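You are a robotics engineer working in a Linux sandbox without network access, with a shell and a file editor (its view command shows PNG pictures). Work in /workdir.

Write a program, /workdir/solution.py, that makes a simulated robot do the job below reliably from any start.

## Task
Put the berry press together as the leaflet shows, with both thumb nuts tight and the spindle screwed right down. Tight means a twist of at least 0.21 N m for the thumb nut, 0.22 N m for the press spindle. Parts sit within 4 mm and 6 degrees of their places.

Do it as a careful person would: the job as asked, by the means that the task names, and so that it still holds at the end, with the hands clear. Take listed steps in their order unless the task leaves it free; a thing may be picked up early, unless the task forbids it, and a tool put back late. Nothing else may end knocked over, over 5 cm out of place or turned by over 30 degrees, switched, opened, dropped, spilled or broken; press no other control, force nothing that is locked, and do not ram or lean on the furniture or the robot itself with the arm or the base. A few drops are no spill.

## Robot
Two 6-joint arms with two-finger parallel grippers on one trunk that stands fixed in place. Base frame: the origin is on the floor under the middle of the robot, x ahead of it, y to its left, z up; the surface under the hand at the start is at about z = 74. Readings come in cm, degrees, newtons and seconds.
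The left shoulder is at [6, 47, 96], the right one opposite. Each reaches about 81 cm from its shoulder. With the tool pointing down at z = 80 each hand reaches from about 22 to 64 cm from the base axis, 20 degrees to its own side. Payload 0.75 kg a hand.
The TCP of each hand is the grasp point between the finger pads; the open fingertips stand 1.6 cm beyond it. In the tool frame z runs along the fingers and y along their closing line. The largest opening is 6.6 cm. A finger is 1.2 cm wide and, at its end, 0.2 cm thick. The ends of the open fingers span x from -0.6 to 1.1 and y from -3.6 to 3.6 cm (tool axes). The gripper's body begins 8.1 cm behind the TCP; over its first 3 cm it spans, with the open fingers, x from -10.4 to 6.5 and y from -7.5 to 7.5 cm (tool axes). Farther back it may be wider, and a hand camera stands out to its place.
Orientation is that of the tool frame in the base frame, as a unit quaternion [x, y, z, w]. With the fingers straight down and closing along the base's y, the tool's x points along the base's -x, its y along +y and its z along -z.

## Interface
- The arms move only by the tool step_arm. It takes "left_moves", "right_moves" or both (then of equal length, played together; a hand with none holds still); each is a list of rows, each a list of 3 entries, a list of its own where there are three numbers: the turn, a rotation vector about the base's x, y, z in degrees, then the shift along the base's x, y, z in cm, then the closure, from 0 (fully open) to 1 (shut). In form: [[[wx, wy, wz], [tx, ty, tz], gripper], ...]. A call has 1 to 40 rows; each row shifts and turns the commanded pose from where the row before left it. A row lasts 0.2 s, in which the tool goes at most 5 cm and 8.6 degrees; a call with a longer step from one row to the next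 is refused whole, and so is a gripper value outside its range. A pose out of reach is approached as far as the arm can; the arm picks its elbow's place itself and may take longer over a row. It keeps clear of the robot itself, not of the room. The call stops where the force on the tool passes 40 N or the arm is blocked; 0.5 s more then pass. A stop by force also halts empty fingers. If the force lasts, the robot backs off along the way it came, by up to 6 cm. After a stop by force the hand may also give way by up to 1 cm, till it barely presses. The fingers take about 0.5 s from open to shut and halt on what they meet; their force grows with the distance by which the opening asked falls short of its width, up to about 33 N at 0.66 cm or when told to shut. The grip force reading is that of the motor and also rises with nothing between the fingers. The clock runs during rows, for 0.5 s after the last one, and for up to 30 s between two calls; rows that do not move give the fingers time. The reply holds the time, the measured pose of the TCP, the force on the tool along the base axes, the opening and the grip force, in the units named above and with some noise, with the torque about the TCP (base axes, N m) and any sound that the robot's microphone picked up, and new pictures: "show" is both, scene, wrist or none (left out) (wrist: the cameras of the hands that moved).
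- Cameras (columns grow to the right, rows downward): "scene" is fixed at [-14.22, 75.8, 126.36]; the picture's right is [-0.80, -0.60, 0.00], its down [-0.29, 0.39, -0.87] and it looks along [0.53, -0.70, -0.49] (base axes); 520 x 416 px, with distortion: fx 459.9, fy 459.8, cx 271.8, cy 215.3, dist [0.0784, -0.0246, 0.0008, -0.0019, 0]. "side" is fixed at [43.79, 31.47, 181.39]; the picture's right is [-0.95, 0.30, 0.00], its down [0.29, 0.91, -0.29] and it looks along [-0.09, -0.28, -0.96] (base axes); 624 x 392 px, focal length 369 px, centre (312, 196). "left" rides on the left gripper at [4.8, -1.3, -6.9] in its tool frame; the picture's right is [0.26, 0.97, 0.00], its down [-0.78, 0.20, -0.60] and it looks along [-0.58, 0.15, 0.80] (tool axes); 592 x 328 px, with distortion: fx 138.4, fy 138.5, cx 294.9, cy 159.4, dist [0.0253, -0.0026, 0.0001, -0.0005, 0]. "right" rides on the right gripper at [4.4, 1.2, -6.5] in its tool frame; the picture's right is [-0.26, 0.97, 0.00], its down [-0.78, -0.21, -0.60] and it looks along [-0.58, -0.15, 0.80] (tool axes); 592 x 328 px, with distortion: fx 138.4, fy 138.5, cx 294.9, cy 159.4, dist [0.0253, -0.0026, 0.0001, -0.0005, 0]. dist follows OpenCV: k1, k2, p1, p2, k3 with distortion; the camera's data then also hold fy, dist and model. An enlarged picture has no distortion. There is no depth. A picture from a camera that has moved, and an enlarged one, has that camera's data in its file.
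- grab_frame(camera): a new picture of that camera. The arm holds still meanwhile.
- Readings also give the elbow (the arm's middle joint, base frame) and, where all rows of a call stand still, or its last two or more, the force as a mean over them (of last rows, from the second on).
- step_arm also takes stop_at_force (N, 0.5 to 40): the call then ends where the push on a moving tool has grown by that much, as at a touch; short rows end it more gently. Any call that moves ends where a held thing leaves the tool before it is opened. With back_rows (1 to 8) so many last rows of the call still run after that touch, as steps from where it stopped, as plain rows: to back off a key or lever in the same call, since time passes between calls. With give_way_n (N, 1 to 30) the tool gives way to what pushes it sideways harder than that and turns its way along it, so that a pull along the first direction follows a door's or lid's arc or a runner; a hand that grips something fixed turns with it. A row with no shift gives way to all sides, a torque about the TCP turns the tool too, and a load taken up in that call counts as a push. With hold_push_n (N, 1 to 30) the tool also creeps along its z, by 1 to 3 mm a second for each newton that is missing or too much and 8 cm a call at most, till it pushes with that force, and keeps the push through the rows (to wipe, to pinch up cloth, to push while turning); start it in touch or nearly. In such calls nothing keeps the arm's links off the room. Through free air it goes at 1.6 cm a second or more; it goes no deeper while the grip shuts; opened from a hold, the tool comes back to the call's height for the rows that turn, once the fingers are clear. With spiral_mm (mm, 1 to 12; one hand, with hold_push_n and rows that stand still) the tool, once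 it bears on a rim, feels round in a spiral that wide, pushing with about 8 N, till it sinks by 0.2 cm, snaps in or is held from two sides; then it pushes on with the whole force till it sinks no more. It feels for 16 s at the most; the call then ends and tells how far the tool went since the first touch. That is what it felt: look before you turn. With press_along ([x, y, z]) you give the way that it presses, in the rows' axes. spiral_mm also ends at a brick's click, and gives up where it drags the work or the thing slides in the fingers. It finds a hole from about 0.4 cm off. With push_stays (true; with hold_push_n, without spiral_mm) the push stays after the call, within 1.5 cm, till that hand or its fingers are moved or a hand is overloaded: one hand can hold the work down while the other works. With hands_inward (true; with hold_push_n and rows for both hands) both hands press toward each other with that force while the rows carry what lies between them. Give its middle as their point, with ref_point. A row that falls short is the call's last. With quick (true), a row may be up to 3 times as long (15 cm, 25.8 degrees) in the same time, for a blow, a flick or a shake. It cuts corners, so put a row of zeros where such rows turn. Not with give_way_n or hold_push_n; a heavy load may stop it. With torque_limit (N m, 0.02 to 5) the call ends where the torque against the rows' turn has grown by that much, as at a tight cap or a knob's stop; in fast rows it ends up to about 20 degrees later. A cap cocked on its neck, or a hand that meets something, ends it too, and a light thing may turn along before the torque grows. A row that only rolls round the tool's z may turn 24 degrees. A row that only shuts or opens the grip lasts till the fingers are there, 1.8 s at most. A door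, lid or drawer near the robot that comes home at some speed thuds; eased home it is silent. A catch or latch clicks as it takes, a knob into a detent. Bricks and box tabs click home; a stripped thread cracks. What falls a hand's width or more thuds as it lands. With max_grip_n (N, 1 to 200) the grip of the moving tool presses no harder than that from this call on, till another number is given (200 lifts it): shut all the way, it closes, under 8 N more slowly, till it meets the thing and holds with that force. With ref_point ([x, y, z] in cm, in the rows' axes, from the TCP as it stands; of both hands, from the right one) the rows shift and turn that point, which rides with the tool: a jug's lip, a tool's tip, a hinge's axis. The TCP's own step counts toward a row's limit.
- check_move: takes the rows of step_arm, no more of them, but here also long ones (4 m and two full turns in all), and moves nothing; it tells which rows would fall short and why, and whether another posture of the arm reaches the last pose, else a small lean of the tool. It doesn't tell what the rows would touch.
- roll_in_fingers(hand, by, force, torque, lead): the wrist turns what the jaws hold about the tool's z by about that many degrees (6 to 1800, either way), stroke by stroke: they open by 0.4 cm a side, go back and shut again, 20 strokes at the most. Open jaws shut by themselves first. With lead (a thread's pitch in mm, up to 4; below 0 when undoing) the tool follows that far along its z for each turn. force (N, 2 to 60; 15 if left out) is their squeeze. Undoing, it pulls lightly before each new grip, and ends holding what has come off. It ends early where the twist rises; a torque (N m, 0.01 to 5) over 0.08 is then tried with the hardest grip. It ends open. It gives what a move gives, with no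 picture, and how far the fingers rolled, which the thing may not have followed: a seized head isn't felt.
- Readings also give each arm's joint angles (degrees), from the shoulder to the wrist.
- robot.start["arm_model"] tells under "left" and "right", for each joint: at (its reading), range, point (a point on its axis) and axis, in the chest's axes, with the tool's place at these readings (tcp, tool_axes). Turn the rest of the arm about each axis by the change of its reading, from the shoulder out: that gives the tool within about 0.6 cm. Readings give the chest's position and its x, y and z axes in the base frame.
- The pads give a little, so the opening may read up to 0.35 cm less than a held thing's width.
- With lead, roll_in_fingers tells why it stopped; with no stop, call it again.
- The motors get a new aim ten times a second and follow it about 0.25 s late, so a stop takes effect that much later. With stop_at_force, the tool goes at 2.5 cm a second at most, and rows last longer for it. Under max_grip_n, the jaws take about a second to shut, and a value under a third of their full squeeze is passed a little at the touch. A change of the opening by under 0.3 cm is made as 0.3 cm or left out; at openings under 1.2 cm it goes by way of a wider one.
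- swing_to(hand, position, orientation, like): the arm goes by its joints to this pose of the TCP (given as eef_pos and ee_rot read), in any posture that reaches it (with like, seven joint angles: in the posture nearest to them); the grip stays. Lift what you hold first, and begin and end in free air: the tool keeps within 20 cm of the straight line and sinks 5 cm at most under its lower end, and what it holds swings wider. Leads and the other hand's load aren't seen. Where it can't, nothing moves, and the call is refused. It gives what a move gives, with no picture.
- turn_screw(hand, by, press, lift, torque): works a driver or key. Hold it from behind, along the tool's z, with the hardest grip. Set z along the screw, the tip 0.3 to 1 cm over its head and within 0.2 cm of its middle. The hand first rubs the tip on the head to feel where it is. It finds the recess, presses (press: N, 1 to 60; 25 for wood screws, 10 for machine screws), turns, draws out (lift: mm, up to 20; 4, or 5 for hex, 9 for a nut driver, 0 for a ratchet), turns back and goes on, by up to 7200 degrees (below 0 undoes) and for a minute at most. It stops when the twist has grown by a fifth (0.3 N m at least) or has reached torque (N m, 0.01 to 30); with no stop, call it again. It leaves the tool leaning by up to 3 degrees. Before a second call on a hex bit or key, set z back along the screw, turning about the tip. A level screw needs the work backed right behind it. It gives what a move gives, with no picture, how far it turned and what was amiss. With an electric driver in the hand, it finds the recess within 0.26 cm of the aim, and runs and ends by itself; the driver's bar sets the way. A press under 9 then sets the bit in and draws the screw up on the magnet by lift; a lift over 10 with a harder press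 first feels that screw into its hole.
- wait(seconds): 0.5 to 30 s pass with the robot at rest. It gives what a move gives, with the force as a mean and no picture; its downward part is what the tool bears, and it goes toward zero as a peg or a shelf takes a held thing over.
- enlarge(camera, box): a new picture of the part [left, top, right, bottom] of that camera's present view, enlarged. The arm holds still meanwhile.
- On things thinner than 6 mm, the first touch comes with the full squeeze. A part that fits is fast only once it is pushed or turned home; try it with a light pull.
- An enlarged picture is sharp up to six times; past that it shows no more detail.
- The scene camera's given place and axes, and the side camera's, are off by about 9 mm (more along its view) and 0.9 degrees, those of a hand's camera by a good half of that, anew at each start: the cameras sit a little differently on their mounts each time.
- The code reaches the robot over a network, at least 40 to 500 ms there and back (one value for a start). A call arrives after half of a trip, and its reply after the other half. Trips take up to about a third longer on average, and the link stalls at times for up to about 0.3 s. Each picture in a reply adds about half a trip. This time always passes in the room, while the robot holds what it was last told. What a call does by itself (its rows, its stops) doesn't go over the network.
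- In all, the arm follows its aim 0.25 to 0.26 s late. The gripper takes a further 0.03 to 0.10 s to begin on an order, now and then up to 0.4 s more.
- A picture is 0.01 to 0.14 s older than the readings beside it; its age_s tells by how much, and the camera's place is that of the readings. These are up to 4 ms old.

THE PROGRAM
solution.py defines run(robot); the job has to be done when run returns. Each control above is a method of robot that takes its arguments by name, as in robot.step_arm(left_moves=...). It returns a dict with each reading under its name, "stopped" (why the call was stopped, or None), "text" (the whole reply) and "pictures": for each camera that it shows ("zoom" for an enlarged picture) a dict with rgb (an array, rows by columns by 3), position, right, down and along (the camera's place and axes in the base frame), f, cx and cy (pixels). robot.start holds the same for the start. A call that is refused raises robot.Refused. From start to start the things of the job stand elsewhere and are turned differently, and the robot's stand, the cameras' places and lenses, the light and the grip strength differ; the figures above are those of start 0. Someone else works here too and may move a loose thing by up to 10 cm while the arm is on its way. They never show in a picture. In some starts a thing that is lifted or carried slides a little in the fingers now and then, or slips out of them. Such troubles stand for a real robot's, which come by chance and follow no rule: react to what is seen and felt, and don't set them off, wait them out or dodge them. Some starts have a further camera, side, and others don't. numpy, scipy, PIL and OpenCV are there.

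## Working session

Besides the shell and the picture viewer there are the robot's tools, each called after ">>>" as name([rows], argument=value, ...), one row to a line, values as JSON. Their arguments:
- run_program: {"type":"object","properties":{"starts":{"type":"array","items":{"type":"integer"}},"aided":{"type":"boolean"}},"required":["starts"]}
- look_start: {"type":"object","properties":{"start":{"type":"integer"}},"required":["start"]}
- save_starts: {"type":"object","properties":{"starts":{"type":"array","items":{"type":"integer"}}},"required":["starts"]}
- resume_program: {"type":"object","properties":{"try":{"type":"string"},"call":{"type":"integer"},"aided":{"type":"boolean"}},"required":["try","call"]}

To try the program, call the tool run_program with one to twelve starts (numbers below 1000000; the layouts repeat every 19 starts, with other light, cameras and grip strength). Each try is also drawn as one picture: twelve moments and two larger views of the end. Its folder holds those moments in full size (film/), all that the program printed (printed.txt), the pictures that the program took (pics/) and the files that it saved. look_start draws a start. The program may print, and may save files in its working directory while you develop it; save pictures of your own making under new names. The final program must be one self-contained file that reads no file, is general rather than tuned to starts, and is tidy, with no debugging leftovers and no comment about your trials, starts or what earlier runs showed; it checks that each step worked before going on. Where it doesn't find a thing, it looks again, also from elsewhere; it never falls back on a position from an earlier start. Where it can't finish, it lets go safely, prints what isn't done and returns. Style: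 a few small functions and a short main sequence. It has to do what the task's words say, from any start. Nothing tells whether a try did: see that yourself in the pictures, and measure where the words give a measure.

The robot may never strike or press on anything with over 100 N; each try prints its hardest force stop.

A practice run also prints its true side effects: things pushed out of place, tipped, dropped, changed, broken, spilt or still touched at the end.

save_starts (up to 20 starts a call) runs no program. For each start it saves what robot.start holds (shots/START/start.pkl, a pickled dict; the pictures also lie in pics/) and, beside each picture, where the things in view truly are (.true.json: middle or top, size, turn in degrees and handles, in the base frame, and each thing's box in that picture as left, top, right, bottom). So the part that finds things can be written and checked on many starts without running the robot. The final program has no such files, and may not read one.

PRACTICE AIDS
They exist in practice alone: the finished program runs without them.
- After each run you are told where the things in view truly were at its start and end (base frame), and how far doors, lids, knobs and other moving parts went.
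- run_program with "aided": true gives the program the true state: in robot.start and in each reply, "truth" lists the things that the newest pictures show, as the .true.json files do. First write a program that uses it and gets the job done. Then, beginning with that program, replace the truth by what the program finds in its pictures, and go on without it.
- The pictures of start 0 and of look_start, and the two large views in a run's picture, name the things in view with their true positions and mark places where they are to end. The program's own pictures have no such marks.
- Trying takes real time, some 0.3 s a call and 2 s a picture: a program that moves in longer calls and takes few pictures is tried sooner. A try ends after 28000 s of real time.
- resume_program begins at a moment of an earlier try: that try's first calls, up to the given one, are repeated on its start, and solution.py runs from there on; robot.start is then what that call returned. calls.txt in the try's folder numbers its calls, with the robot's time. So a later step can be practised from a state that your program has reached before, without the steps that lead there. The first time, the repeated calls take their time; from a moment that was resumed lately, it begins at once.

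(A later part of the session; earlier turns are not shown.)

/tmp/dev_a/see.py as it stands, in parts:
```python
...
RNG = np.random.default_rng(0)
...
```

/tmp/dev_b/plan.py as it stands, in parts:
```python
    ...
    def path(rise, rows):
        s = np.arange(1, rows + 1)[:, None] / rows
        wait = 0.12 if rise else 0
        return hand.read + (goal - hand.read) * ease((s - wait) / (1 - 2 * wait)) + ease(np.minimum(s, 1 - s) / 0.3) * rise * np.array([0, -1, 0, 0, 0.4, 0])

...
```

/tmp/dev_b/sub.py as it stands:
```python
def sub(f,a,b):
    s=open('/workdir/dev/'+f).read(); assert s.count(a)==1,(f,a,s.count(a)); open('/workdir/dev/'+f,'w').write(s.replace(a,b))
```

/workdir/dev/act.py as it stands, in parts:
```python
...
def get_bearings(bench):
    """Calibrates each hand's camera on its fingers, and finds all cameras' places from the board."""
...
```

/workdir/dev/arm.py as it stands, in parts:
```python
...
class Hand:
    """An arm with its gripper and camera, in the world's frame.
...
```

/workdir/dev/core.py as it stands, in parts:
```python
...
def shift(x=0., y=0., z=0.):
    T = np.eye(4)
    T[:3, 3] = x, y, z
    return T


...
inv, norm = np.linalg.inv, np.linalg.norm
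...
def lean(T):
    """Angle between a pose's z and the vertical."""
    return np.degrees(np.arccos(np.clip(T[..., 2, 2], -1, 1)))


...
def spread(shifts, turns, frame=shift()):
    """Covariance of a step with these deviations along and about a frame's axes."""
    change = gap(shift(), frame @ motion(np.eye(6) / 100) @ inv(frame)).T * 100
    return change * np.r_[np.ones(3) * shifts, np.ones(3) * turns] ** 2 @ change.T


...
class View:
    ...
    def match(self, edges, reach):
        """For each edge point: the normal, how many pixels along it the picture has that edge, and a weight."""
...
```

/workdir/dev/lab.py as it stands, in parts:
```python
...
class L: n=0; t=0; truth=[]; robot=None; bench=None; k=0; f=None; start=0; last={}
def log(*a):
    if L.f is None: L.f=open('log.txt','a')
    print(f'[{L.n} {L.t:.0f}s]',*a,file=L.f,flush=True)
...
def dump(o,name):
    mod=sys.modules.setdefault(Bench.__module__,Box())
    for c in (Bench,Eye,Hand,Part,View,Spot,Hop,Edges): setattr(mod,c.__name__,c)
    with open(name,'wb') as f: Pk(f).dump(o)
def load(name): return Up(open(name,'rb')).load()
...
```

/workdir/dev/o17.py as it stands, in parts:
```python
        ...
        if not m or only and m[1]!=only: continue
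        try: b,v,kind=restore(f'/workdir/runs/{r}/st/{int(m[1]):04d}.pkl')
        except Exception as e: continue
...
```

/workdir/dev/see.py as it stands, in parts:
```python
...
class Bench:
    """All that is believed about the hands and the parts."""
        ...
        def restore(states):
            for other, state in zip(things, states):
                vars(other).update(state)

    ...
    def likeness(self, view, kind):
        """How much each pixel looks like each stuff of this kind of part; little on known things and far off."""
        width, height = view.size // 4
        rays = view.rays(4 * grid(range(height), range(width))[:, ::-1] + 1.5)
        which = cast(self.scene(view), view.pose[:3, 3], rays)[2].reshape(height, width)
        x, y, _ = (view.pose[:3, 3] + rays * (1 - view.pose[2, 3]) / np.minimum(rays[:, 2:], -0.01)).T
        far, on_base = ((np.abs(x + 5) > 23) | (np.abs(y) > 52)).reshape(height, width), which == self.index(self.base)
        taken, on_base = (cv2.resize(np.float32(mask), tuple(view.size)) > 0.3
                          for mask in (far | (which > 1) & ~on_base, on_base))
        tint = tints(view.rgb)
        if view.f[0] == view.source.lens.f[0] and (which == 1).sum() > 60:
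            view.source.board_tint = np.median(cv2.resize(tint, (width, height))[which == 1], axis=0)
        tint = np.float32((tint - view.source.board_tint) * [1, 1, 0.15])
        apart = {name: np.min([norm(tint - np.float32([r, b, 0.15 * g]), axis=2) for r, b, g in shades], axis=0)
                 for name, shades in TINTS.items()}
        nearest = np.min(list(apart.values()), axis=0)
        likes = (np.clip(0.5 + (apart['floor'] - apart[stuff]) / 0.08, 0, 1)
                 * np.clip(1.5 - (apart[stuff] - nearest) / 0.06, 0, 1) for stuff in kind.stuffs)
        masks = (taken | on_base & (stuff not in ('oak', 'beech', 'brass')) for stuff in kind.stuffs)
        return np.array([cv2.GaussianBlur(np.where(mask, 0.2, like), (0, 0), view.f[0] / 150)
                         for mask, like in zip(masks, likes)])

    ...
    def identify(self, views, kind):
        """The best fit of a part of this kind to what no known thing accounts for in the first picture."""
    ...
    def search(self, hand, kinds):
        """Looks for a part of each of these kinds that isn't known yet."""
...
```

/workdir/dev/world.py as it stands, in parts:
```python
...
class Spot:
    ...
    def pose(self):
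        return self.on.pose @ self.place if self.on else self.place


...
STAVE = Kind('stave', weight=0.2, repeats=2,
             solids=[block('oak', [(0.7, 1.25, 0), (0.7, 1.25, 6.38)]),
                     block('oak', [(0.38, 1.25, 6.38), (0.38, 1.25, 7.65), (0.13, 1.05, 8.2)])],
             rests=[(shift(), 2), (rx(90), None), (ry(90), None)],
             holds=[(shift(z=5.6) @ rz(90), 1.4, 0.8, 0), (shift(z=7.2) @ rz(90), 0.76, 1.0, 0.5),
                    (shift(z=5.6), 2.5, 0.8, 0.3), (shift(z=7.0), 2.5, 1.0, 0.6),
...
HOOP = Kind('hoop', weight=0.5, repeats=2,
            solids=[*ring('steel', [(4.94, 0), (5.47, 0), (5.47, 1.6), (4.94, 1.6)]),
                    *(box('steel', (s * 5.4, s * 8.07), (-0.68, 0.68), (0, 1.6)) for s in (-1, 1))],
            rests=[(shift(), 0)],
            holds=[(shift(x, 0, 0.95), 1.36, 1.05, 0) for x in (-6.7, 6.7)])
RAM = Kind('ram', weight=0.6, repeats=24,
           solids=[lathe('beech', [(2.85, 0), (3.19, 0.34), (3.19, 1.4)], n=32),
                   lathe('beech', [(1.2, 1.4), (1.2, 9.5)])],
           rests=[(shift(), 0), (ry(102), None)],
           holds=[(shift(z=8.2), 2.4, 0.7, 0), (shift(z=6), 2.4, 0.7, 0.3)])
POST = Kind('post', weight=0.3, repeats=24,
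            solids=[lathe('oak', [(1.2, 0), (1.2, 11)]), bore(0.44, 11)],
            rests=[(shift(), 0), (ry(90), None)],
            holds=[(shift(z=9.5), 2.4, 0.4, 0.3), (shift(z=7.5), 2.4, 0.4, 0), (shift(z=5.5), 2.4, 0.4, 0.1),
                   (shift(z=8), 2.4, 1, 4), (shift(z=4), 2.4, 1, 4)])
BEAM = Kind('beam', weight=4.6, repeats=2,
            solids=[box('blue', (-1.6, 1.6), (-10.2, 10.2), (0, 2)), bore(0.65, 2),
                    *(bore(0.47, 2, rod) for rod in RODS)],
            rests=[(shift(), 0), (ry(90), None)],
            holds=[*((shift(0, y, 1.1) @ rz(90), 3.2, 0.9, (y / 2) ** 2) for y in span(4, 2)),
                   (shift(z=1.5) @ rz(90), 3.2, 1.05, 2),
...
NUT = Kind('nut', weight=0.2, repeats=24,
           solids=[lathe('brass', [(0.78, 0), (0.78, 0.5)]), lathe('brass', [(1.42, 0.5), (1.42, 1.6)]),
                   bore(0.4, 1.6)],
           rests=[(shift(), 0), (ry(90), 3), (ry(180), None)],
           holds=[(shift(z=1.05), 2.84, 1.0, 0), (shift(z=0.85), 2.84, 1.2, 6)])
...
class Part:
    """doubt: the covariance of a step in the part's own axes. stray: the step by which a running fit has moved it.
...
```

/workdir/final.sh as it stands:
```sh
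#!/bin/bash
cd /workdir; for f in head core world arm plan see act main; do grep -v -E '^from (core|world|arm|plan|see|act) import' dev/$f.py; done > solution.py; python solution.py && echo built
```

```bash
cd /workdir; ls -l --time-style=full-iso runs/052_start*/film.png | awk '{print $7,$9}'; cat dev/offl2.py | cut -c1-260; grep -n -A8 '^NUT' dev/world.py; grep -n -B1 -A28 '^class Kind' dev/world.py; python -c "
from PIL import Image; import numpy as np
for n in ('851_right','852_zoom','875_zoom','853_zoom'):
    a=np.array(Image.open(f'/workdir/runs/052_start1018/pics/{n}.png').convert('RGB')); print(n,a.shape)
a=np.array(Image.open('/workdir/runs/052_start1018/pics/852_zoom.png').convert('RGB')); h,w,_=a.shape; print(a[int(h*.38),w//2],a[int(h*.62),w//2],a[int(h*.8),w//5])
a=np.array(Image.open('/workdir/runs/052_start1018/pics/875_zoom.png').convert('RGB')); h,w,_=a.shape; print(a[int(h*.36),w//2],a[int(h*.62),w//2],a[int(h*.8),w//5])
"
```

```text
00:00:00.000000000 runs/052_start1011/film.png
00:00:00.000000000 runs/052_start1012/film.png
00:00:00.000000000 runs/052_start1013/film.png
00:00:00.000000000 runs/052_start1014/film.png
00:00:00.000000000 runs/052_start1015/film.png
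00:00:00.000000000 runs/052_start1016/film.png
00:00:00.000000000 runs/052_start1017/film.png
00:00:00.000000000 runs/052_start1018/film.png
00:00:00.000000000 runs/052_start1019/film.png
00:00:00.000000000 runs/052_start1020/film.png
import os; os.environ['OMP_NUM_THREADS']=os.environ['OPENBLAS_NUM_THREADS']='1'
from offl import *
from see import *
class Fake:
    def __init__(s,n): s.start=pickle.load(open(f'/workdir/shots/{n}/start.pkl','rb'))
def parts_of(s):
    out=[Part(BASE,shift(),0)]
    for t in truth(s):
        k=KIND[t['name']]; c=np.array(t['centre'])-[*B[s],75.2]; R=rz(t['yaw']+(90 if k in(HOOP,BEAM) else 0))
        if k is SPINDLE and t['tilt']: R=R@rx(t['tilt'])
        elif t['tilt']: R=(rx(t['tilt']*-np.sign(c[1])) if abs(c[1])>38 else ry(-t['tilt']))@R
        out.append(Part(k,shift(*c)@R@shift(*-k.model.middle),0))
    return out
def bench_of(s):
    b=Bench.__new__(Bench); base=shift(-B[s][0],-B[s][1],-75.2); b.hands=[Hand(Fake(s),h,base) for h in('left','right')]; b.parts=parts_of(s); b.base=b.parts[0]
    b.seats={kind: [Spot(place, rise, on=b.base, turns=ANY_WAY if kind is SPINDLE else None) for place in places] for kind, (places, rise) in SEATS.items()}
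    return b
def tell(hop):
    if hop is None: return ' NONE'
    part=hop.part; u,v=part.pose@hop.grasp,(hop.spot.pose@hop.turn)@hop.grasp; q=hop.hand.joints_for(v)
    return f" {hop.hand.side[0].upper()}{hop.width*10:.0f}/{180-lean(u):.0f}"+(f">{180-lean(v):.0f}" if abs(lean(u)-lean(v))>3 else '')+(f"s{hop.hand.joints_for(u)[2]:.0f}" if hop.hand.joints_for(u)[2]<48 else '')+(f"e{q[2]:.0f}" if q[2]<48 else '')+(f"p{q[4]:
if __name__=='__main__':
 only=[a for a in sys.argv[1:] if not a.isdigit()]
 for s in (int(a) for a in sys.argv[1:] if a.isdigit()):
    t0=time.time(); b=bench_of(s); stops,blockers,way=way_in(b); line=f'{s} {B[s]} {stops[0]} {stops[1]}'
    for p in blockers:
        hop=plan(b,[p],free_places(b,p.kind,p.kind.parks[0][0] if lean(p.pose)<60 or p.kind is not BEAM else BEAM.grounded(ry(45)),np.vstack([b.cloud(p),np.c_[way,np.ones(len(way))]]),0)); line+=' '+p.kind.name+tell(hop)
        if hop: p.pose=hop.spot.pose@hop.turn
    def slide(place,within):
        t=''
        for _ in range(6):
            if norm(place-b.base.pose[:2,3])<within: break
            hop,w=plan_slide(b,place,0); t+=tell(hop)+f'{w[:2]}'
            if not hop: break
            for p in b.riders(b.base): p.pose=shift(*w)@p.pose
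        return t
    line+=' BASE'+slide(stops[0],1)+slide(stops[1],1)
    for kind,seats in b.seats.items():
        if not only or kind.name in only:
          line+=f' {kind.name.upper()}:'
          for seat in filling_order(b,kind):
            for n in range(5):
              parts=b.loose(kind); goals=[seat]
              if kind is BEAM and lean(parts[0].pose)>60: goals=free_places(b,BEAM,BEAM.grounded(ry(45)),b.cloud(*parts),0)
              hop=plan(b,parts,goals); line+=tell(hop)
              if hop is None: break
              part=hop.part; part.pose=(hop.spot.pose@hop.turn)
              if hop.spot is seat: part.seat=hop.spot; line+=f'#{seats.index(hop.spot)}'; break
              elif hop.spot in goals: part.pose=shift(*part.middle[:2])@rz(np.degrees(np.arctan2(-part.pose[0,1],part.pose[1,1])))
        for x,p in zip([x for x in seats if not any(p.seat is x for p in b.parts)],b.loose(kind)): p.seat,p.pose=x,x.pose
    line+=' BACK'+slide(np.zeros(2),4)
    print(line,f'{time.time()-t0:.0f}s',flush=True)
197:NUT = Kind('nut', weight=0.2, repeats=24,
198-           solids=[lathe('brass', [(0.78, 0), (0.78, 0.5)]), lathe('brass', [(1.42, 0.5), (1.42, 1.6)]),
199-                   bore(0.4, 1.6)],
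200-           rests=[(shift(), 0), (ry(90), 3), (ry(180), None)],
201-           holds=[(shift(z=1.05), 2.84, 1.0, 0), (shift(z=0.85), 2.84, 1.2, 6)])
202-SPINDLE = Kind('spindle', weight=0.5, repeats=2,
203-               solids=[rounded('beech', 3.2, 0.79, 5.2, 7, 0.33), lathe('mirror', [(1.1, 3.05), (1.1, 5.2)]),
204-                       lathe('bright', [(0.3, 0), (0.59, 0.68), (0.59, 3.05)], n=16)],
205-               rests=[(rx(90), 1)],
131-
132:class Kind:
133-    """A sort of part: its shape, how often it repeats in a turn, how it rests on a flat, and its grasps.
134-
135-    rests: (turn, cost of putting it down so; None: never).
136-    holds: (frame whose y is the closing line, width, its distance past the TCP, cost)."""
137-
138-    def __init__(self, name, weight, solids, repeats, rests, holds):
139-        self.name, self.weight, self.model, self.round = name, weight, Model(solids), repeats > 2
140-        inner = [(s.centre + 0.75 * (point - s.centre), s.stuff) for s in solids if s.stuff != 'hole'
141-                 for point in Model([s]).cloud]
142-        self.samples, stuffs = map(np.array, zip(*(inner[int(k)] for k in np.linspace(0, len(inner) - 1, 60))))
143-        self.stuffs, self.stuff_of = np.unique(stuffs, return_inverse=True)
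144-        self.foot = self.model.corners * [0.85, 0.85, 0] * (name in ('hoop', 'beam'))
145-        self.turns = rz(np.arange(repeats) * 360 / repeats)
146-        self.rests = [self.grounded(T) for T, _ in rests]
147-        self.parks = [(self.grounded(T), cost) for T, cost in rests if cost is not None]
148-        grasps = [(tool, width, cost) for frame, width, depth, cost in holds
149-                  for tool in frame @ ry(np.arange(0, 360, 7.5)) @ shift(-PAD_X, 0, -depth)
150-                  if gripper_room(carry(inv(tool), self.model.cloud), width + 0.3).min() > 0.1]
151-        self.grasps, self.widths, self.costs = map(np.array, zip(*grasps))
152-
153-    def grounded(self, T):
154-        return shift(z=-carry(T, self.model.a)[:, 2].min()) @ T
155-
156-    def nearest(self, pose, to):
157-        """Of the poses that look the same as `pose`, the one that is turned most like `to`."""
158-        if not self.round:
159-            alike = pose @ self.turns
160-            return alike[np.einsum('nij,ij->n', alike[:, :3, :3], to[:3, :3]).argmax()]
851_right (328, 592, 3)
852_zoom (328, 592, 3)
875_zoom (328, 592, 3)
853_zoom (417, 520, 3)
[255 255 240] [255 255 249] [173 136 111]
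[253 254 255] [255 255 255] [175 139 117]
```

```bash
cd /workdir/dev; cat > o52.py <<'E'
import os; os.environ['OMP_NUM_THREADS']=os.environ['OPENBLAS_NUM_THREADS']='1'
import json,glob,sys
from lab import *
from PIL import Image
R='/workdir/runs/052_start1018/'
def pic(n):
    f=glob.glob(R+f'pics/{n:03d}_*.png')[0]; j=json.load(open(f[:-4]+'.json')); j['rgb']=np.array(Image.open(f).convert('RGB')); return j
class Rob:
    Refused=type('Refused',(Exception,),{}); q=[]
    start=pickle.load(open('/workdir/shots/1018/start.pkl','rb'))
    def grab_frame(s,camera): return {'pictures':{camera:pic(s.q.pop(0))}}
    def enlarge(s,camera,box): return {'pictures':{'zoom':pic(s.q.pop(0) if len(s.q)>2 else (s.q.append(s.q[0]),s.q.pop(0))[1])}}
L.robot=r=Rob()
if __name__=='__main__':
    b=Bench(r); r.q=[1,3,5,8,9,11,14,16,20,21,23,0,0]
    Hand.open_to=lambda s,o,*a:setattr(s,'opening',o)
    globals()['park']=lambda *a:0
    import act; act.park=lambda *a:0
    print(act.get_bearings(b)); dump(b,'/tmp/b1018.pkl')
E
time python o52.py; cat > o53.py <<'E'
from o52 import *
import see
for seq in ([32,33,35],[851,852,853],[874,875,876],[896,897,898],[919,920,921],[942,943,944],[964,965,966],[987,988,989])[int(sys.argv[1]):]:
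    b=load('/tmp/b1018.pkl'); h=b.hands[1]; h.doubt=h.doubt+h.first_doubt/9
    if seq[0]>800:
        b.parts=b.parts[:1]; b.base.pose=shift(-6.4,3.2,0)
        for kind in (STAVE,HOOP,RAM,POST,BEAM):
            for s in b.seats[kind]: p=Part(kind,s.pose,spread(.05,.5)); p.seat=s; b.parts.append(p)
        s=min(b.seats[NUT],key=lambda s:s.pose[1,3]); p=Part(NUT,s.pose,spread(.05,.5)); p.seat=s; b.parts.append(p)
    r.q=list(seq); out=[]
    if not hasattr(Bench,'_i'):
        Bench._i=Bench.identify
        def ident(s,views,kind):
            q,p=s._i(views,kind); out.append(f"{len(views)}v q{q:.2f} {p.middle if p else None}"); return q,p
        Bench.identify=ident
    n=len(b.parts); t=time.time(); b.search(h,[NUT]); print(seq,out,'FOUND' if len(b.parts)>n else '-',*[(p.middle,round(lean(p.pose))) for p in b.parts[n:]],f'{time.time()-t:.0f}s',flush=True)
E
python o53.py 1
```

```text
True
[851, 852, 853] ['1v q0.75 [-18.59 -27.08   1.06]', '2v q0.00 None'] - 2s
[874, 875, 876] ['1v q0.76 [-19.05 -27.17   1.34]', '2v q0.00 None'] - 2s
[896, 897, 898] ['1v q0.76 [-18.83 -27.31   1.2 ]', '2v q0.00 None'] - 2s
[919, 920, 921] ['1v q0.73 [-18.76 -27.25   1.14]', '2v q0.00 None'] - 2s
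[942, 943, 944] ['1v q0.76 [-18.89 -27.1    1.17]', '2v q0.00 None'] - 2s
[964, 965, 966] ['1v q0.75 [-18.71 -27.23   1.13]', '2v q0.00 None'] - 2s
[987, 988, 989] ['1v q0.74 [-18.86 -27.19   0.86]', '2v q0.00 None'] - 2s
real	0m5.145s
user	0m4.992s
sys	0m0.219s
```

```bash
cd /workdir/dev; python - <<'E'
from sub import sub
sub('see.py','''        nearest = np.min(list(apart.values()), axis=0)
''','''        nearest = np.min(list(apart.values()), axis=0)
        apart['brass'] = np.where(view.rgb[..., :2].min(2) > 245, nearest, apart['brass'])  # brass may glare white
''')
E
python o53.py 1
cat > o54.py <<'E'
import os; os.environ['OMP_NUM_THREADS']=os.environ['OPENBLAS_NUM_THREADS']='1'
import glob,sys,re
from lab import *
import see,plan as P
new=Bench.likeness
src=open('/workdir/dev_bak_052/see.py').read(); ns={}; exec(src,ns); old=ns['Bench'].likeness
class Rob: Refused=type('Refused',(Exception,),{})
L.robot=Rob(); n=0; same=0; t0=time.time()
for lg in sorted(glob.glob('/workdir/runs/0[345]*/log.txt'),reverse=True)[int(sys.argv[1])::2]:
    for line in open(lg):
        m=re.match(r'\[(\d+) .*identify nut q',line)
        f=m and lg.replace('log.txt',f'st/{int(m[1]):04d}.pkl')
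        if not m or not os.path.exists(f) or time.time()-t0>150: continue
        try: b,views,kind=restore(f)
        except Exception as e: continue
        if kind is not NUT: continue
        try: a,c=old(b,views[0],NUT),new(b,views[0],NUT)
        except Exception as e: continue
        n+=1
        if np.abs(a-c).max()<0.05: same+=1; continue
        res=[]
        for fn in (old,new):
            Bench.likeness=fn; P.RNG.bit_generator.state=np.random.default_rng(0).bit_generator.state; q,p=b.identify(views,NUT); res.append((q,p.middle if p else np.zeros(3)))
        if abs(res[0][0]-res[1][0])>.08 or norm(res[0][1]-res[1][1])>.2: print(f[14:],*(f'q{q:.2f} {p}' for q,p in res),line[line.find('true'):].strip(),flush=True)
        else: same+=1
print(n,'searches,',same,'alike')
E
(python o54.py 0 > /tmp/a.txt &  python o54.py 1 > /tmp/b.txt; wait); cat /tmp/a.txt /tmp/b.txt
```

```text
[851, 852, 853] ['1v q0.75 [-18.59 -27.08   1.06]', '2v q0.63 [-18.62 -27.33   0.85]'] FOUND (array([-18.62, -27.33,   0.85]), 1) 3s
[874, 875, 876] ['1v q0.74 [-18.81 -27.05   1.26]', '2v q0.74 [-18.78 -27.22   0.91]'] FOUND (array([-18.78, -27.22,   0.91]), 1) 3s
[896, 897, 898] ['1v q0.76 [-18.83 -27.3    1.19]', '2v q0.80 [-18.75 -27.32   0.86]'] FOUND (array([-18.75, -27.32,   0.86]), 2) 3s
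[919, 920, 921] ['1v q0.75 [-18.75 -27.4    1.21]', '2v q0.82 [-18.75 -27.33   0.86]'] FOUND (array([-18.75, -27.33,   0.86]), 1) 3s
[942, 943, 944] ['1v q0.75 [-18.9  -27.1    1.08]', '2v q0.60 [-18.86 -27.29   0.88]'] FOUND (array([-18.86, -27.29,   0.88]), 3) 3s
[964, 965, 966] ['1v q0.75 [-18.71 -27.25   1.12]', '2v q0.79 [-18.71 -27.42   0.81]'] FOUND (array([-18.71, -27.42,   0.81]), 0) 3s
[987, 988, 989] ['1v q0.75 [-18.86 -27.17   0.9 ]', '2v q0.81 [-18.76 -27.29   0.88]'] FOUND (array([-18.76, -27.29,   0.88]), 1) 3s
051_start22/st/0042.pkl q0.53 [-16.4  -13.7    0.79] q0.72 [-16.4  -13.7    0.79] true-est [ 0.   -0.    0.01] tilt 0 yaw 96.0
038_start67/st/0038.pkl q0.56 [-18.48 -28.62   0.81] q0.73 [-18.48 -28.62   0.8 ] true-est [ 0.08  0.02 -0.01] tilt 0 yaw -54.0
037_start56/st/1313.pkl q0.24 [-4.68 16.3   2.23] q0.18 [-4.6  16.6   1.75] true-est [-1.02 -8.96 14.18] tilt 0 yaw -129.0
62 searches, 59 alike
038_start57/st/0040.pkl q0.70 [-13.93 -30.92   0.8 ] q0.78 [-13.93 -30.92   0.8 ] true-est [0.03 0.02 0.  ] tilt 0 yaw 178.0
030_start2/st/0038.pkl q0.17 [ -7.8  -39.     0.85] q0.69 [-11.92 -31.95   0.82] true-est [-4.53  7.65  0.53] tilt 0 yaw 164.0
62 searches, 60 alike
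```

```bash
cd /workdir; mkdir -p dev_bak_053; cp dev/{head,core,world,arm,plan,see,act,main}.py dev_bak_053/; ./final.sh; cp solution.py solution_053.py; awk 'length>120{print FILENAME": "FNR": "length}' solution.py; diff solution_052.py solution.py
```

```text
built
1465a1466
>         apart['brass'] = np.where(view.rgb[..., :2].min(2) > 245, nearest, apart['brass'])  # brass may glare white
```

>>> run_program(starts=[1021,1022,1023,1024,1025,1026,1027,1028,1029,1030])

```text
start 1021: the program ran to its end; ended at 1822 s after 1049 calls; force stops 0; side effects: none; picture: runs/054_start1021/film.png
truly, at the start (base frame, cm): oak stave middle [47.5, 19.0, 79.3], turned -90.0 degrees; oak stave middle [47.5, 24.5, 79.3], turned -90.0 degrees; oak stave middle [47.5, 30.0, 79.3], turned -90.0 degrees; oak stave middle [47.5, 35.5, 79.3], turned -90.0 degrees; oak stave middle [54.5, 19.0, 79.3], turned -90.0 degrees; oak stave middle [54.5, 24.5, 79.3], turned -90.0 degrees; oak stave middle [54.5, 30.0, 79.3], turned -90.0 degrees; oak stave middle [54.5, 35.5, 79.3], turned -90.0 degrees; basket hoop middle [50.5, -18.5, 76.0], turned -90.0 degrees; press ram middle [48.1, -33.8, 79.9], turned 150.0 degrees; press beam middle [36.7, 15.2, 76.2], turned -84.0 degrees; hollow post middle [62.5, 22.0, 80.7], turned -90.0 degrees; hollow post middle [62.5, 30.0, 80.7], turned -90.0 degrees; thumb nut middle [34.7, -19.8, 75.0], turned -93.0 degrees; thumb nut middle [36.6, -30.5, 76.0], turned -132.0 degrees; press spindle middle [65.7, -27.4, 76.6], turned 122.0 degrees
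truly, at the end (base frame, cm): oak stave middle [36.0, 7.0, 81.3], turned 178.0 degrees; oak stave middle [40.7, 11.4, 81.3], turned 88.0 degrees; oak stave middle [37.2, 3.8, 81.3], turned -137.0 degrees; oak stave middle [37.4, 10.2, 81.3], turned 133.0 degrees; oak stave middle [43.5, 3.6, 81.3], turned -47.0 degrees; oak stave middle [40.4, 2.4, 81.3], turned 88.0 degrees; oak stave middle [43.8, 9.9, 81.3], turned -137.0 degrees; oak stave middle [44.9, 6.7, 81.3], turned 178.0 degrees; basket hoop middle [40.4, 6.9, 84.4], turned -92.0 degrees; press ram middle [40.5, 7.0, 81.9], turned 103.0 degrees; press beam middle [40.6, 6.8, 89.2], turned -92.0 degrees; hollow post middle [40.3, -1.8, 82.7], turned -129.0 degrees; hollow post middle [40.8, 15.4, 82.7], turned 172.0 degrees; thumb nut middle [40.2, -1.7, 91.0], turned 52.0 degrees; thumb nut middle [34.1, 1.3, 74.8], turned -79.0 degrees; press spindle middle [65.9, -27.4, 76.4], turned 123.0 degrees
Trying again: the post has slid in the fingers
Trying again: the nut slipped out of the fingers
Trying again: no grasp is found for the nut
Trying again: no grasp is found for the nut
Trying again: no grasp is found for the nut
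Trying again: no grasp is found for the nut
Trying again: no grasp is found for the nut
Trying again: no grasp is found for the nut
Trying again: no grasp is found for the nut
Not done: fitting a nut and all that comes after it.

start 1022: the program ran to its end; ended at 2377 s after 1302 calls; force stops 1, the hardest at 40 N; side effects: none; picture: runs/054_start1022/film.png
truly, at the start (base frame, cm): oak stave middle [32.5, 9.0, 79.3], turned -90.0 degrees; oak stave middle [32.5, 14.5, 79.3], turned -90.0 degrees; oak stave middle [32.5, 20.0, 79.3], turned -90.0 degrees; oak stave middle [32.5, 25.5, 79.3], turned -90.0 degrees; oak stave middle [39.5, 9.0, 79.3], turned -90.0 degrees; oak stave middle [39.5, 14.5, 79.3], turned -90.0 degrees; oak stave middle [39.5, 20.0, 79.3], turned -90.0 degrees; oak stave middle [39.5, 25.5, 79.3], turned -90.0 degrees; basket hoop middle [35.5, -28.5, 76.0], turned -90.0 degrees; press ram middle [36.1, -45.2, 79.9], turned -173.0 degrees; press beam middle [23.9, 22.3, 76.2], turned 113.0 degrees; hollow post middle [47.5, 12.0, 80.7], turned -90.0 degrees; hollow post middle [47.5, 20.0, 80.7], turned -90.0 degrees; thumb nut middle [21.7, -28.6, 76.0], turned -172.0 degrees; thumb nut middle [23.3, -42.5, 76.0], turned -112.0 degrees; press spindle middle [51.5, -41.6, 76.3], turned -145.0 degrees
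truly, at the end (base frame, cm): oak stave middle [43.3, -10.9, 81.3], turned 135.0 degrees; oak stave middle [40.0, -3.3, 81.3], turned 92.0 degrees; oak stave middle [36.9, -4.7, 81.3], turned 136.0 degrees; oak stave middle [35.6, -7.9, 81.3], turned -179.0 degrees; oak stave middle [37.1, -10.9, 81.3], turned -134.0 degrees; oak stave middle [40.2, -12.3, 81.3], turned 92.0 degrees; oak stave middle [43.2, -4.6, 81.3], turned -134.0 degrees; oak stave middle [44.6, -7.7, 81.3], turned -179.0 degrees; basket hoop middle [40.2, -7.8, 84.4], turned -89.0 degrees; press ram middle [40.2, -7.7, 81.9], turned -126.0 degrees; press beam middle [40.2, -7.7, 89.2], turned -89.0 degrees; hollow post middle [40.0, 0.7, 82.7], turned -143.0 degrees; hollow post middle [40.3, -16.4, 82.7], turned -82.0 degrees; thumb nut middle [39.9, 0.8, 91.0], turned 75.0 degrees; thumb nut middle [40.3, -16.4, 91.0], turned -102.0 degrees; press spindle middle [40.2, -7.7, 90.7], turned 77.0 degrees
Trying again: the fingers missed the stave
Trying again: the nut slipped out of the fingers
The press is put together.

start 1023: the program ran to its end; ended at 2364 s after 1361 calls; force stops 0; side effects: none; picture: runs/054_start1023/film.png
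truly, at the start (base frame, cm): oak stave middle [37.5, 4.0, 79.3], turned -90.0 degrees; oak stave middle [37.5, 9.5, 79.3], turned -90.0 degrees; oak stave middle [37.5, 15.0, 79.3], turned -90.0 degrees; oak stave middle [37.5, 20.5, 79.3], turned -90.0 degrees; oak stave middle [44.5, 4.0, 79.3], turned -90.0 degrees; oak stave middle [44.5, 9.5, 79.3], turned -90.0 degrees; oak stave middle [44.5, 15.0, 79.3], turned -90.0 degrees; oak stave middle [44.5, 20.5, 79.3], turned -90.0 degrees; basket hoop middle [40.5, -33.5, 76.0], turned -90.0 degrees; press ram middle [41.0, -46.0, 79.9], turned -90.0 degrees; press beam middle [31.7, 10.3, 76.2], turned -90.0 degrees; hollow post middle [52.5, 7.0, 80.7], turned -90.0 degrees; hollow post middle [52.5, 15.0, 80.7], turned -90.0 degrees; thumb nut middle [28.0, -31.7, 76.0], turned -74.0 degrees; thumb nut middle [29.2, -41.5, 76.0], turned 101.0 degrees; press spindle middle [58.2, -43.5, 75.4], turned 153.0 degrees
truly, at the end (base frame, cm): oak stave middle [47.8, -16.1, 81.3], turned 136.0 degrees; oak stave middle [44.5, -8.5, 81.3], turned -90.0 degrees; oak stave middle [41.3, -9.8, 81.3], turned -44.0 degrees; oak stave middle [40.0, -13.0, 81.3], turned -179.0 degrees; oak stave middle [44.6, -17.5, 81.3], turned -89.0 degrees; oak stave middle [47.7, -9.8, 81.3], turned 46.0 degrees; oak stave middle [49.0, -13.0, 81.3], turned 1.0 degrees; oak stave middle [41.4, -16.2, 81.3], turned -134.0 degrees; basket hoop middle [44.5, -13.0, 84.4], turned -89.0 degrees; press ram middle [44.5, -12.9, 81.9], turned -59.0 degrees; press beam middle [44.5, -13.0, 89.2], turned -90.0 degrees; hollow post middle [44.5, -4.5, 82.7], turned -151.0 degrees; hollow post middle [44.6, -21.5, 82.7], turned -59.0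 degrees; thumb nut middle [44.5, -4.4, 91.0], turned 36.0 degrees; thumb nut middle [44.6, -21.6, 91.0], turned 111.0 degrees; press spindle middle [44.5, -13.0, 90.7], turned 27.0 degrees
The press is put together.

start 1024: the program ran to its end; ended at 2682 s after 1340 calls; force stops 0; side effects: none; picture: runs/054_start1024/film.png
truly, at the start (base frame, cm): oak stave middle [47.5, 19.0, 79.3], turned -90.0 degrees; oak stave middle [47.5, 24.5, 79.3], turned -90.0 degrees; oak stave middle [47.5, 30.0, 79.3], turned -90.0 degrees; oak stave middle [47.5, 35.5, 79.3], turned -90.0 degrees; oak stave middle [54.5, 19.0, 79.3], turned -90.0 degrees; oak stave middle [54.5, 24.5, 79.3], turned -90.0 degrees; oak stave middle [54.5, 30.0, 79.3], turned -90.0 degrees; oak stave middle [54.5, 35.5, 79.3], turned -90.0 degrees; basket hoop middle [50.5, -18.5, 76.0], turned -90.0 degrees; press ram middle [41.9, -39.1, 79.5], turned -27.0 degrees; press beam middle [33.6, 17.6, 75.6], turned 92.0 degrees; hollow post middle [62.5, 22.0, 80.7], turned -90.0 degrees; hollow post middle [62.5, 30.0, 80.7], turned -90.0 degrees; thumb nut middle [35.0, -18.5, 75.2], turned -136.0 degrees; thumb nut middle [38.9, -28.7, 76.0], turned -99.0 degrees; press spindle middle [60.0, -31.0, 78.9], turned -90.0 degrees
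truly, at the end (base frame, cm): oak stave middle [47.7, 3.5, 81.3], turned 177.0 degrees; oak stave middle [49.3, 6.6, 81.3], turned -48.0 degrees; oak stave middle [48.9, 0.3, 81.3], turned -138.0 degrees; oak stave middle [52.0, -1.2, 81.3], turned 87.0 degrees; oak stave middle [55.2, -0.1, 81.3], turned -48.0 degrees; oak stave middle [55.6, 6.2, 81.3], turned -138.0 degrees; oak stave middle [52.5, 7.7, 81.3], turned -93.0 degrees; oak stave middle [56.8, 3.0, 81.3], turned 177.0 degrees; basket hoop middle [52.3, 3.4, 84.4], turned -93.0 degrees; press ram middle [52.1, 3.3, 81.9], turned 120.0 degrees; press beam middle [52.3, 3.3, 89.2], turned -94.0 degrees; hollow post middle [51.8, -5.4, 82.7], turned -131.0 degrees; hollow post middle [52.8, 11.8, 82.7], turned -146.0 degrees; thumb nut middle [52.8, 11.9, 91.0], turned 50.0 degrees; thumb nut middle [51.8, -5.3, 91.0], turned -11.0 degrees; press spindle middle [52.3, 3.3, 90.7], turned -136.0 degrees
Trying again: the post has slid in the fingers
The press is put together.

start 1025: the program ran to its end; ended at 3083 s after 1492 calls; force stops 7, the hardest at 40 N; side effects: none; picture: runs/054_start1025/film.png
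truly, at the start (base frame, cm): oak stave middle [37.5, 9.0, 79.3], turned -90.0 degrees; oak stave middle [37.5, 14.5, 79.3], turned -90.0 degrees; oak stave middle [37.5, 20.0, 79.3], turned -90.0 degrees; oak stave middle [37.5, 25.5, 79.3], turned -90.0 degrees; oak stave middle [44.5, 9.0, 79.3], turned -90.0 degrees; oak stave middle [44.5, 14.5, 79.3], turned -90.0 degrees; oak stave middle [44.5, 20.0, 79.3], turned -90.0 degrees; oak stave middle [44.5, 25.5, 79.3], turned -90.0 degrees; basket hoop middle [40.5, -28.5, 76.0], turned -90.0 degrees; press ram middle [26.4, -44.5, 79.9], turned 178.0 degrees; press beam middle [23.2, 21.9, 75.6], turned -87.0 degrees; hollow post middle [52.5, 12.0, 80.7], turned -90.0 degrees; hollow post middle [52.5, 20.0, 80.7], turned -90.0 degrees; thumb nut middle [24.9, -32.4, 75.1], turned 59.0 degrees; thumb nut middle [33.2, -42.3, 76.0], turned 30.0 degrees; press spindle middle [46.8, -39.6, 76.3], turned 169.0 degrees
truly, at the end (base frame, cm): oak stave middle [47.3, -5.6, 81.3], turned -137.0 degrees; oak stave middle [47.1, -11.9, 81.3], turned -47.0 degrees; oak stave middle [40.8, -11.7, 81.3], turned 43.0 degrees; oak stave middle [44.2, -4.2, 81.3], turned 88.0 degrees; oak stave middle [39.6, -8.5, 81.3], turned 178.0 degrees; oak stave middle [43.9, -13.1, 81.3], turned 88.0 degrees; oak stave middle [48.5, -8.8, 81.3], turned 178.0 degrees; oak stave middle [41.0, -5.4, 81.3], turned 133.0 degrees; basket hoop middle [44.1, -8.7, 84.4], turned -92.0 degrees; press ram middle [44.2, -8.6, 81.9], turned 116.0 degrees; press beam middle [44.1, -8.7, 89.2], turned 88.0 degrees; hollow post middle [44.4, -0.1, 82.7], turned -145.0 degrees; hollow post middle [43.7, -17.3, 82.7], turned -84.0 degrees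; thumb nut middle [43.8, -17.3, 91.0], turned 20.0 degrees; thumb nut middle [44.3, -0.1, 91.0], turned 88.0 degrees; press spindle middle [44.1, -8.7, 90.7], turned 91.0 degrees
Trying again: stopped in row 2 (right hand): the force on the tool passed its limit at 40 N (the readings are from after the stop); the commanded pose is now the measured one
Trying again: stopped in row 5 (right hand): the force on the tool passed its limit at 40 N (the readings are from after the stop); the commanded pose is now the measured one
Trying again: stopped in row 5 (right hand): the force on the tool passed its limit at 40 N (the readings are from after the stop); the commanded pose is now the measured one
Trying again: stopped in row 5 (right hand): the force on the tool passed its limit at 40 N (the readings are from after the stop); the commanded pose is now the measured one
Trying again: stopped in row 6 (right hand): the force on the tool passed its limit at 40 N (the readings are from after the stop); the commanded pose is now the measured one
Trying again: stopped in row 6 (right hand): the force on the tool passed its limit at 40 N (the readings are from after the stop); the commanded pose is now the measured one
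Trying again: stopped in row 7 (right hand): the force on the tool passed its limit at 40 N (the readings are from after the stop); the commanded pose is now the measured one
Trying again: the spindle slipped out of the fingers
The press is put together.

start 1026: the program ran to its end; ended at 2442 s after 1206 calls; force stops 0; side effects: none; picture: runs/054_start1026/film.png
truly, at the start (base frame, cm): oak stave middle [37.5, 24.0, 79.3], turned -90.0 degrees; oak stave middle [37.5, 29.5, 79.3], turned -90.0 degrees; oak stave middle [37.5, 35.0, 79.3], turned -90.0 degrees; oak stave middle [37.5, 40.5, 79.3], turned -90.0 degrees; oak stave middle [44.5, 24.0, 79.3], turned -90.0 degrees; oak stave middle [44.5, 29.5, 79.3], turned -90.0 degrees; oak stave middle [44.5, 35.0, 79.3], turned -90.0 degrees; oak stave middle [44.5, 40.5, 79.3], turned -90.0 degrees; basket hoop middle [40.5, -13.5, 76.0], turned -90.0 degrees; press ram middle [40.2, -27.6, 79.9], turned -151.0 degrees; press beam middle [28.0, 40.2, 76.2], turned -112.0 degrees; hollow post middle [52.5, 27.0, 80.7], turned -90.0 degrees; hollow post middle [52.5, 35.0, 80.7], turned -90.0 degrees; thumb nut middle [26.5, -15.8, 76.0], turned -111.0 degrees; thumb nut middle [31.1, -23.9, 76.0], turned 178.0 degrees; press spindle middle [54.0, -20.5, 76.3], turned -4.0 degrees
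truly, at the end (base frame, cm): oak stave middle [45.7, 5.9, 81.3], turned -47.0 degrees; oak stave middle [47.2, 9.1, 81.3], turned 179.0 degrees; oak stave middle [39.4, 6.1, 81.3], turned -137.0 degrees; oak stave middle [39.5, 12.5, 81.3], turned 134.0 degrees; oak stave middle [38.2, 9.3, 81.3], turned 178.0 degrees; oak stave middle [42.5, 4.7, 81.3], turned 88.0 degrees; oak stave middle [45.9, 12.3, 81.3], turned 43.0 degrees; oak stave middle [42.8, 13.7, 81.3], turned -91.0 degrees; basket hoop middle [42.7, 9.2, 84.4], turned 89.0 degrees; press ram middle [42.7, 9.4, 81.9], turned -33.0 degrees; press beam middle [42.7, 9.2, 89.2], turned 88.0 degrees; hollow post middle [42.5, 0.6, 82.7], turned -127.0 degrees; hollow post middle [42.8, 17.8, 82.7], turned -144.0 degrees; thumb nut middle [42.4, 0.6, 91.0], turned -16.0 degrees; thumb nut middle [42.9, 17.8, 91.0], turned -136.0 degrees; press spindle middle [42.7, 9.2, 90.7], turned 105.0 degrees
The press is put together.

start 1027: the program ran to its end; ended at 2171 s after 1221 calls; force stops 0; side effects: none; picture: runs/054_start1027/film.png
truly, at the start (base frame, cm): oak stave middle [37.5, 19.0, 79.3], turned -90.0 degrees; oak stave middle [37.5, 24.5, 79.3], turned -90.0 degrees; oak stave middle [37.5, 30.0, 79.3], turned -90.0 degrees; oak stave middle [37.5, 35.5, 79.3], turned -90.0 degrees; oak stave middle [44.5, 19.0, 79.3], turned -90.0 degrees; oak stave middle [44.5, 24.5, 79.3], turned -90.0 degrees; oak stave middle [44.5, 30.0, 79.3], turned -90.0 degrees; oak stave middle [44.5, 35.5, 79.3], turned -90.0 degrees; basket hoop middle [40.5, -18.5, 76.0], turned -90.0 degrees; press ram middle [37.2, -30.8, 79.9], turned 46.0 degrees; press beam middle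 [30.2, 4.3, 76.2], turned -93.0 degrees; hollow post middle [52.5, 22.0, 80.7], turned -90.0 degrees; hollow post middle [52.5, 30.0, 80.7], turned -90.0 degrees; thumb nut middle [25.0, -12.4, 75.3], turned 88.0 degrees; thumb nut middle [24.6, -30.8, 75.0], turned -88.0 degrees; press spindle middle [46.2, -29.6, 76.3], turned 161.0 degrees
truly, at the end (base frame, cm): oak stave middle [38.5, 0.8, 81.3], turned 179.0 degrees; oak stave middle [39.8, 4.0, 81.3], turned -46.0 degrees; oak stave middle [39.7, -2.4, 81.3], turned -136.0 degrees; oak stave middle [42.8, -3.8, 81.3], turned 89.0 degrees; oak stave middle [46.0, -2.6, 81.3], turned -46.0 degrees; oak stave middle [46.2, 3.8, 81.3], turned 44.0 degrees; oak stave middle [43.0, 5.1, 81.3], turned -91.0 degrees; oak stave middle [47.4, 0.5, 81.3], turned 179.0 degrees; basket hoop middle [42.8, 0.7, 84.4], turned 89.0 degrees; press ram middle [42.9, 0.8, 81.9], turned 15.0 degrees; press beam middle [43.0, 0.6, 89.2], turned -92.0 degrees; hollow post middle [42.7, -8.0, 82.7], turned -129.0 degrees; hollow post middle [43.2, 9.2, 82.7], turned -144.0 degrees; thumb nut middle [43.1, 9.2, 91.0], turned -71.0 degrees; thumb nut middle [42.7, -8.0, 91.0], turned -141.0 degrees; press spindle middle [43.0, 0.6, 90.7], turned 83.0 degrees
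The press is put together.

start 1028: the program ran to its end; ended at 3039 s after 1538 calls; force stops 1, the hardest at 40 N; side effects: none; picture: runs/054_start1028/film.png
truly, at the start (base frame, cm): oak stave middle [42.5, 9.0, 79.3], turned -90.0 degrees; oak stave middle [42.5, 14.5, 79.3], turned -90.0 degrees; oak stave middle [42.5, 20.0, 79.3], turned -90.0 degrees; oak stave middle [42.5, 25.5, 79.3], turned -90.0 degrees; oak stave middle [49.5, 9.0, 79.3], turned -90.0 degrees; oak stave middle [49.5, 14.5, 79.3], turned -90.0 degrees; oak stave middle [49.5, 20.0, 79.3], turned -90.0 degrees; oak stave middle [49.5, 25.5, 79.3], turned -90.0 degrees; basket hoop middle [45.5, -28.5, 76.0], turned -90.0 degrees; press ram middle [40.8, -49.0, 79.5], turned -100.0 degrees; press beam middle [33.1, 11.7, 76.2], turned -81.0 degrees; hollow post middle [57.5, 12.0, 80.7], turned -90.0 degrees; hollow post middle [57.5, 20.0, 80.7], turned -90.0 degrees; thumb nut middle [29.9, -26.4, 75.1], turned -56.0 degrees; thumb nut middle [38.1, -39.9, 76.0], turned 164.0 degrees; press spindle middle [57.2, -38.2, 76.3], turned 89.0 degrees
truly, at the end (base frame, cm): oak stave middle [49.9, -12.1, 81.3], turned 130.0 degrees; oak stave middle [44.1, -5.2, 81.3], turned 130.0 degrees; oak stave middle [42.5, -8.3, 81.3], turned 175.0 degrees; oak stave middle [47.4, -4.1, 81.3], turned 85.0 degrees; oak stave middle [43.5, -11.5, 81.3], turned -140.0 degrees; oak stave middle [50.4, -5.7, 81.3], turned -140.0 degrees; oak stave middle [46.6, -13.1, 81.3], turned 85.0 degrees; oak stave middle [51.5, -9.0, 81.3], turned 175.0 degrees; basket hoop middle [47.1, -8.7, 84.4], turned -95.0 degrees; press ram middle [47.1, -8.6, 81.9], turned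 16.0 degrees; press beam middle [47.1, -8.6, 89.2], turned -95.0 degrees; hollow post middle [47.8, -0.1, 82.7], turned -141.0 degrees; hollow post middle [46.3, -17.2, 82.7], turned -85.0 degrees; thumb nut middle [47.7, -0.1, 91.0], turned 146.0 degrees; thumb nut middle [46.3, -17.2, 91.0], turned -147.0 degrees; press spindle middle [47.1, -8.6, 90.7], turned 63.0 degrees
Trying again: stopped in row 6 (right hand): the force on the tool passed its limit at 40 N (the readings are from after the stop); the commanded pose is now the measured one
The press is put together.

start 1029: the program ran to its end; ended at 2480 s after 1435 calls; force stops 0; side effects: none; picture: runs/054_start1029/film.png
truly, at the start (base frame, cm): oak stave middle [32.5, 9.0, 79.3], turned -90.0 degrees; oak stave middle [32.5, 14.5, 79.3], turned -90.0 degrees; oak stave middle [32.5, 20.0, 79.3], turned -90.0 degrees; oak stave middle [32.5, 25.5, 79.3], turned -90.0 degrees; oak stave middle [39.5, 9.0, 79.3], turned -90.0 degrees; oak stave middle [39.5, 14.5, 79.3], turned -90.0 degrees; oak stave middle [39.5, 20.0, 79.3], turned -90.0 degrees; oak stave middle [39.5, 25.5, 79.3], turned -90.0 degrees; basket hoop middle [35.5, -28.5, 76.0], turned -90.0 degrees; press ram middle [32.4, -40.2, 79.9], turned 7.0 degrees; press beam middle [22.7, 10.2, 76.2], turned 81.0 degrees; hollow post middle [47.5, 12.0, 80.7], turned -90.0 degrees; hollow post middle [47.5, 20.0, 80.7], turned -90.0 degrees; thumb nut middle [23.6, -21.7, 76.0], turned 96.0 degrees; thumb nut middle [22.3, -40.4, 76.0], turned -139.0 degrees; press spindle middle [50.2, -36.7, 76.3], turned -113.0 degrees
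truly, at the end (base frame, cm): oak stave middle [43.3, -11.0, 81.3], turned 134.0 degrees; oak stave middle [44.6, -7.8, 81.3], turned -180.0 degrees; oak stave middle [35.6, -7.9, 81.3], turned -179.0 degrees; oak stave middle [40.1, -3.4, 81.3], turned 90.0 degrees; oak stave middle [37.0, -11.1, 81.3], turned -135.0 degrees; oak stave middle [40.1, -12.3, 81.3], turned 90.0 degrees; oak stave middle [43.3, -4.7, 81.3], turned -135.0 degrees; oak stave middle [36.9, -4.7, 81.3], turned 135.0 degrees; basket hoop middle [40.2, -7.8, 84.4], turned -89.0 degrees; press ram middle [40.2, -7.8, 81.9], turned 37.0 degrees; press beam middle [40.2, -7.9, 89.2], turned 91.0 degrees; hollow post middle [40.1, 0.8, 82.7], turned -140.0 degrees; hollow post middle [40.2, -16.5, 82.7], turned -67.0 degrees; thumb nut middle [40.2, -16.5, 91.0], turned 51.0 degrees; thumb nut middle [40.1, 0.7, 91.0], turned 11.0 degrees; press spindle middle [40.2, -7.9, 90.7], turned 88.0 degrees
Trying again: the fingers missed the stave
Trying again: the nut lies otherwise than planned
The press is put together.

start 1030: the program ran to its end; ended at 2217 s after 1247 calls; force stops 0; side effects: none; picture: runs/054_start1030/film.png
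truly, at the start (base frame, cm): oak stave middle [32.5, 19.0, 79.3], turned -90.0 degrees; oak stave middle [32.5, 24.5, 79.3], turned -90.0 degrees; oak stave middle [32.5, 30.0, 79.3], turned -90.0 degrees; oak stave middle [32.5, 35.5, 79.3], turned -90.0 degrees; oak stave middle [39.5, 19.0, 79.3], turned -90.0 degrees; oak stave middle [39.5, 24.5, 79.3], turned -90.0 degrees; oak stave middle [39.5, 30.0, 79.3], turned -90.0 degrees; oak stave middle [39.5, 35.5, 79.3], turned -90.0 degrees; basket hoop middle [35.5, -18.5, 76.0], turned -90.0 degrees; press ram middle [34.0, -32.8, 79.9], turned -143.0 degrees; press beam middle [22.6, 25.9, 76.2], turned 100.0 degrees; hollow post middle [47.5, 22.0, 80.7], turned -90.0 degrees; hollow post middle [47.5, 30.0, 80.7], turned -90.0 degrees; thumb nut middle [19.7, -15.2, 75.3], turned -91.0 degrees; thumb nut middle [21.1, -30.3, 76.0], turned -13.0 degrees; press spindle middle [45.0, -31.0, 78.9], turned -90.0 degrees
truly, at the end (base frame, cm): oak stave middle [37.5, 8.8, 81.3], turned 92.0 degrees; oak stave middle [34.7, 0.9, 81.3], turned -133.0 degrees; oak stave middle [34.5, 7.3, 81.3], turned 137.0 degrees; oak stave middle [38.0, -0.2, 81.3], turned 92.0 degrees; oak stave middle [33.3, 4.0, 81.3], turned -178.0 degrees; oak stave middle [41.0, 1.2, 81.3], turned -43.0 degrees; oak stave middle [40.7, 7.6, 81.3], turned -132.0 degrees; oak stave middle [42.2, 4.4, 81.3], turned -177.0 degrees; basket hoop middle [37.6, 4.3, 84.4], turned 93.0 degrees; press ram middle [37.7, 4.4, 81.9], turned -36.0 degrees; press beam middle [37.7, 4.2, 89.2], turned -87.0 degrees; hollow post middle [38.1, -4.3, 82.7], turned -168.0 degrees; hollow post middle [37.4, 12.9, 82.7], turned -139.0 degrees;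 thumb nut middle [37.3, 12.8, 91.0], turned 69.0 degrees; thumb nut middle [38.1, -4.3, 91.0], turned 97.0 degrees; press spindle middle [37.7, 4.2, 90.7], turned 71.0 degrees
Trying again: the stave does not go down
The press is put together.
```

```bash
cd /workdir; cmp solution.py solution_053.py && echo same; python - <<'E'
import cv2,numpy as np,glob
ims=[]
for s in range(1022,1031):
    f=sorted(glob.glob(f'/workdir/runs/054_start{s}/pics/*_zoom.png'),key=lambda f:int(f.split('/')[-1].split('_')[0]))[-1]
    im=cv2.resize(cv2.imread(f),(420,336),interpolation=cv2.INTER_AREA); cv2.putText(im,str(s),(4,18),0,.6,(0,255,255),2); ims.append(im)
cv2.imwrite('/tmp/ends.png',np.vstack([np.hstack(ims[i:i+3]) for i in range(0,9,3)]))
E
grep -n -E 'open\(|pickle|truth|imwrite|\.load\(' solution.py | head; grep -n 'print(' solution.py; tail -3 runs/054_start1021/calls.txt
```

```text
same
1924:            print('Trying again:', mishap)
1955:            print('While withdrawing:', mishap)
1975:    print('Not done: ' + '; '.join(undone) + '.' if undone else 'The press is put together.')
1047 1808.2 s enlarge
1048 1821.9 s step_arm
1049 1822.1 s enlarge
```

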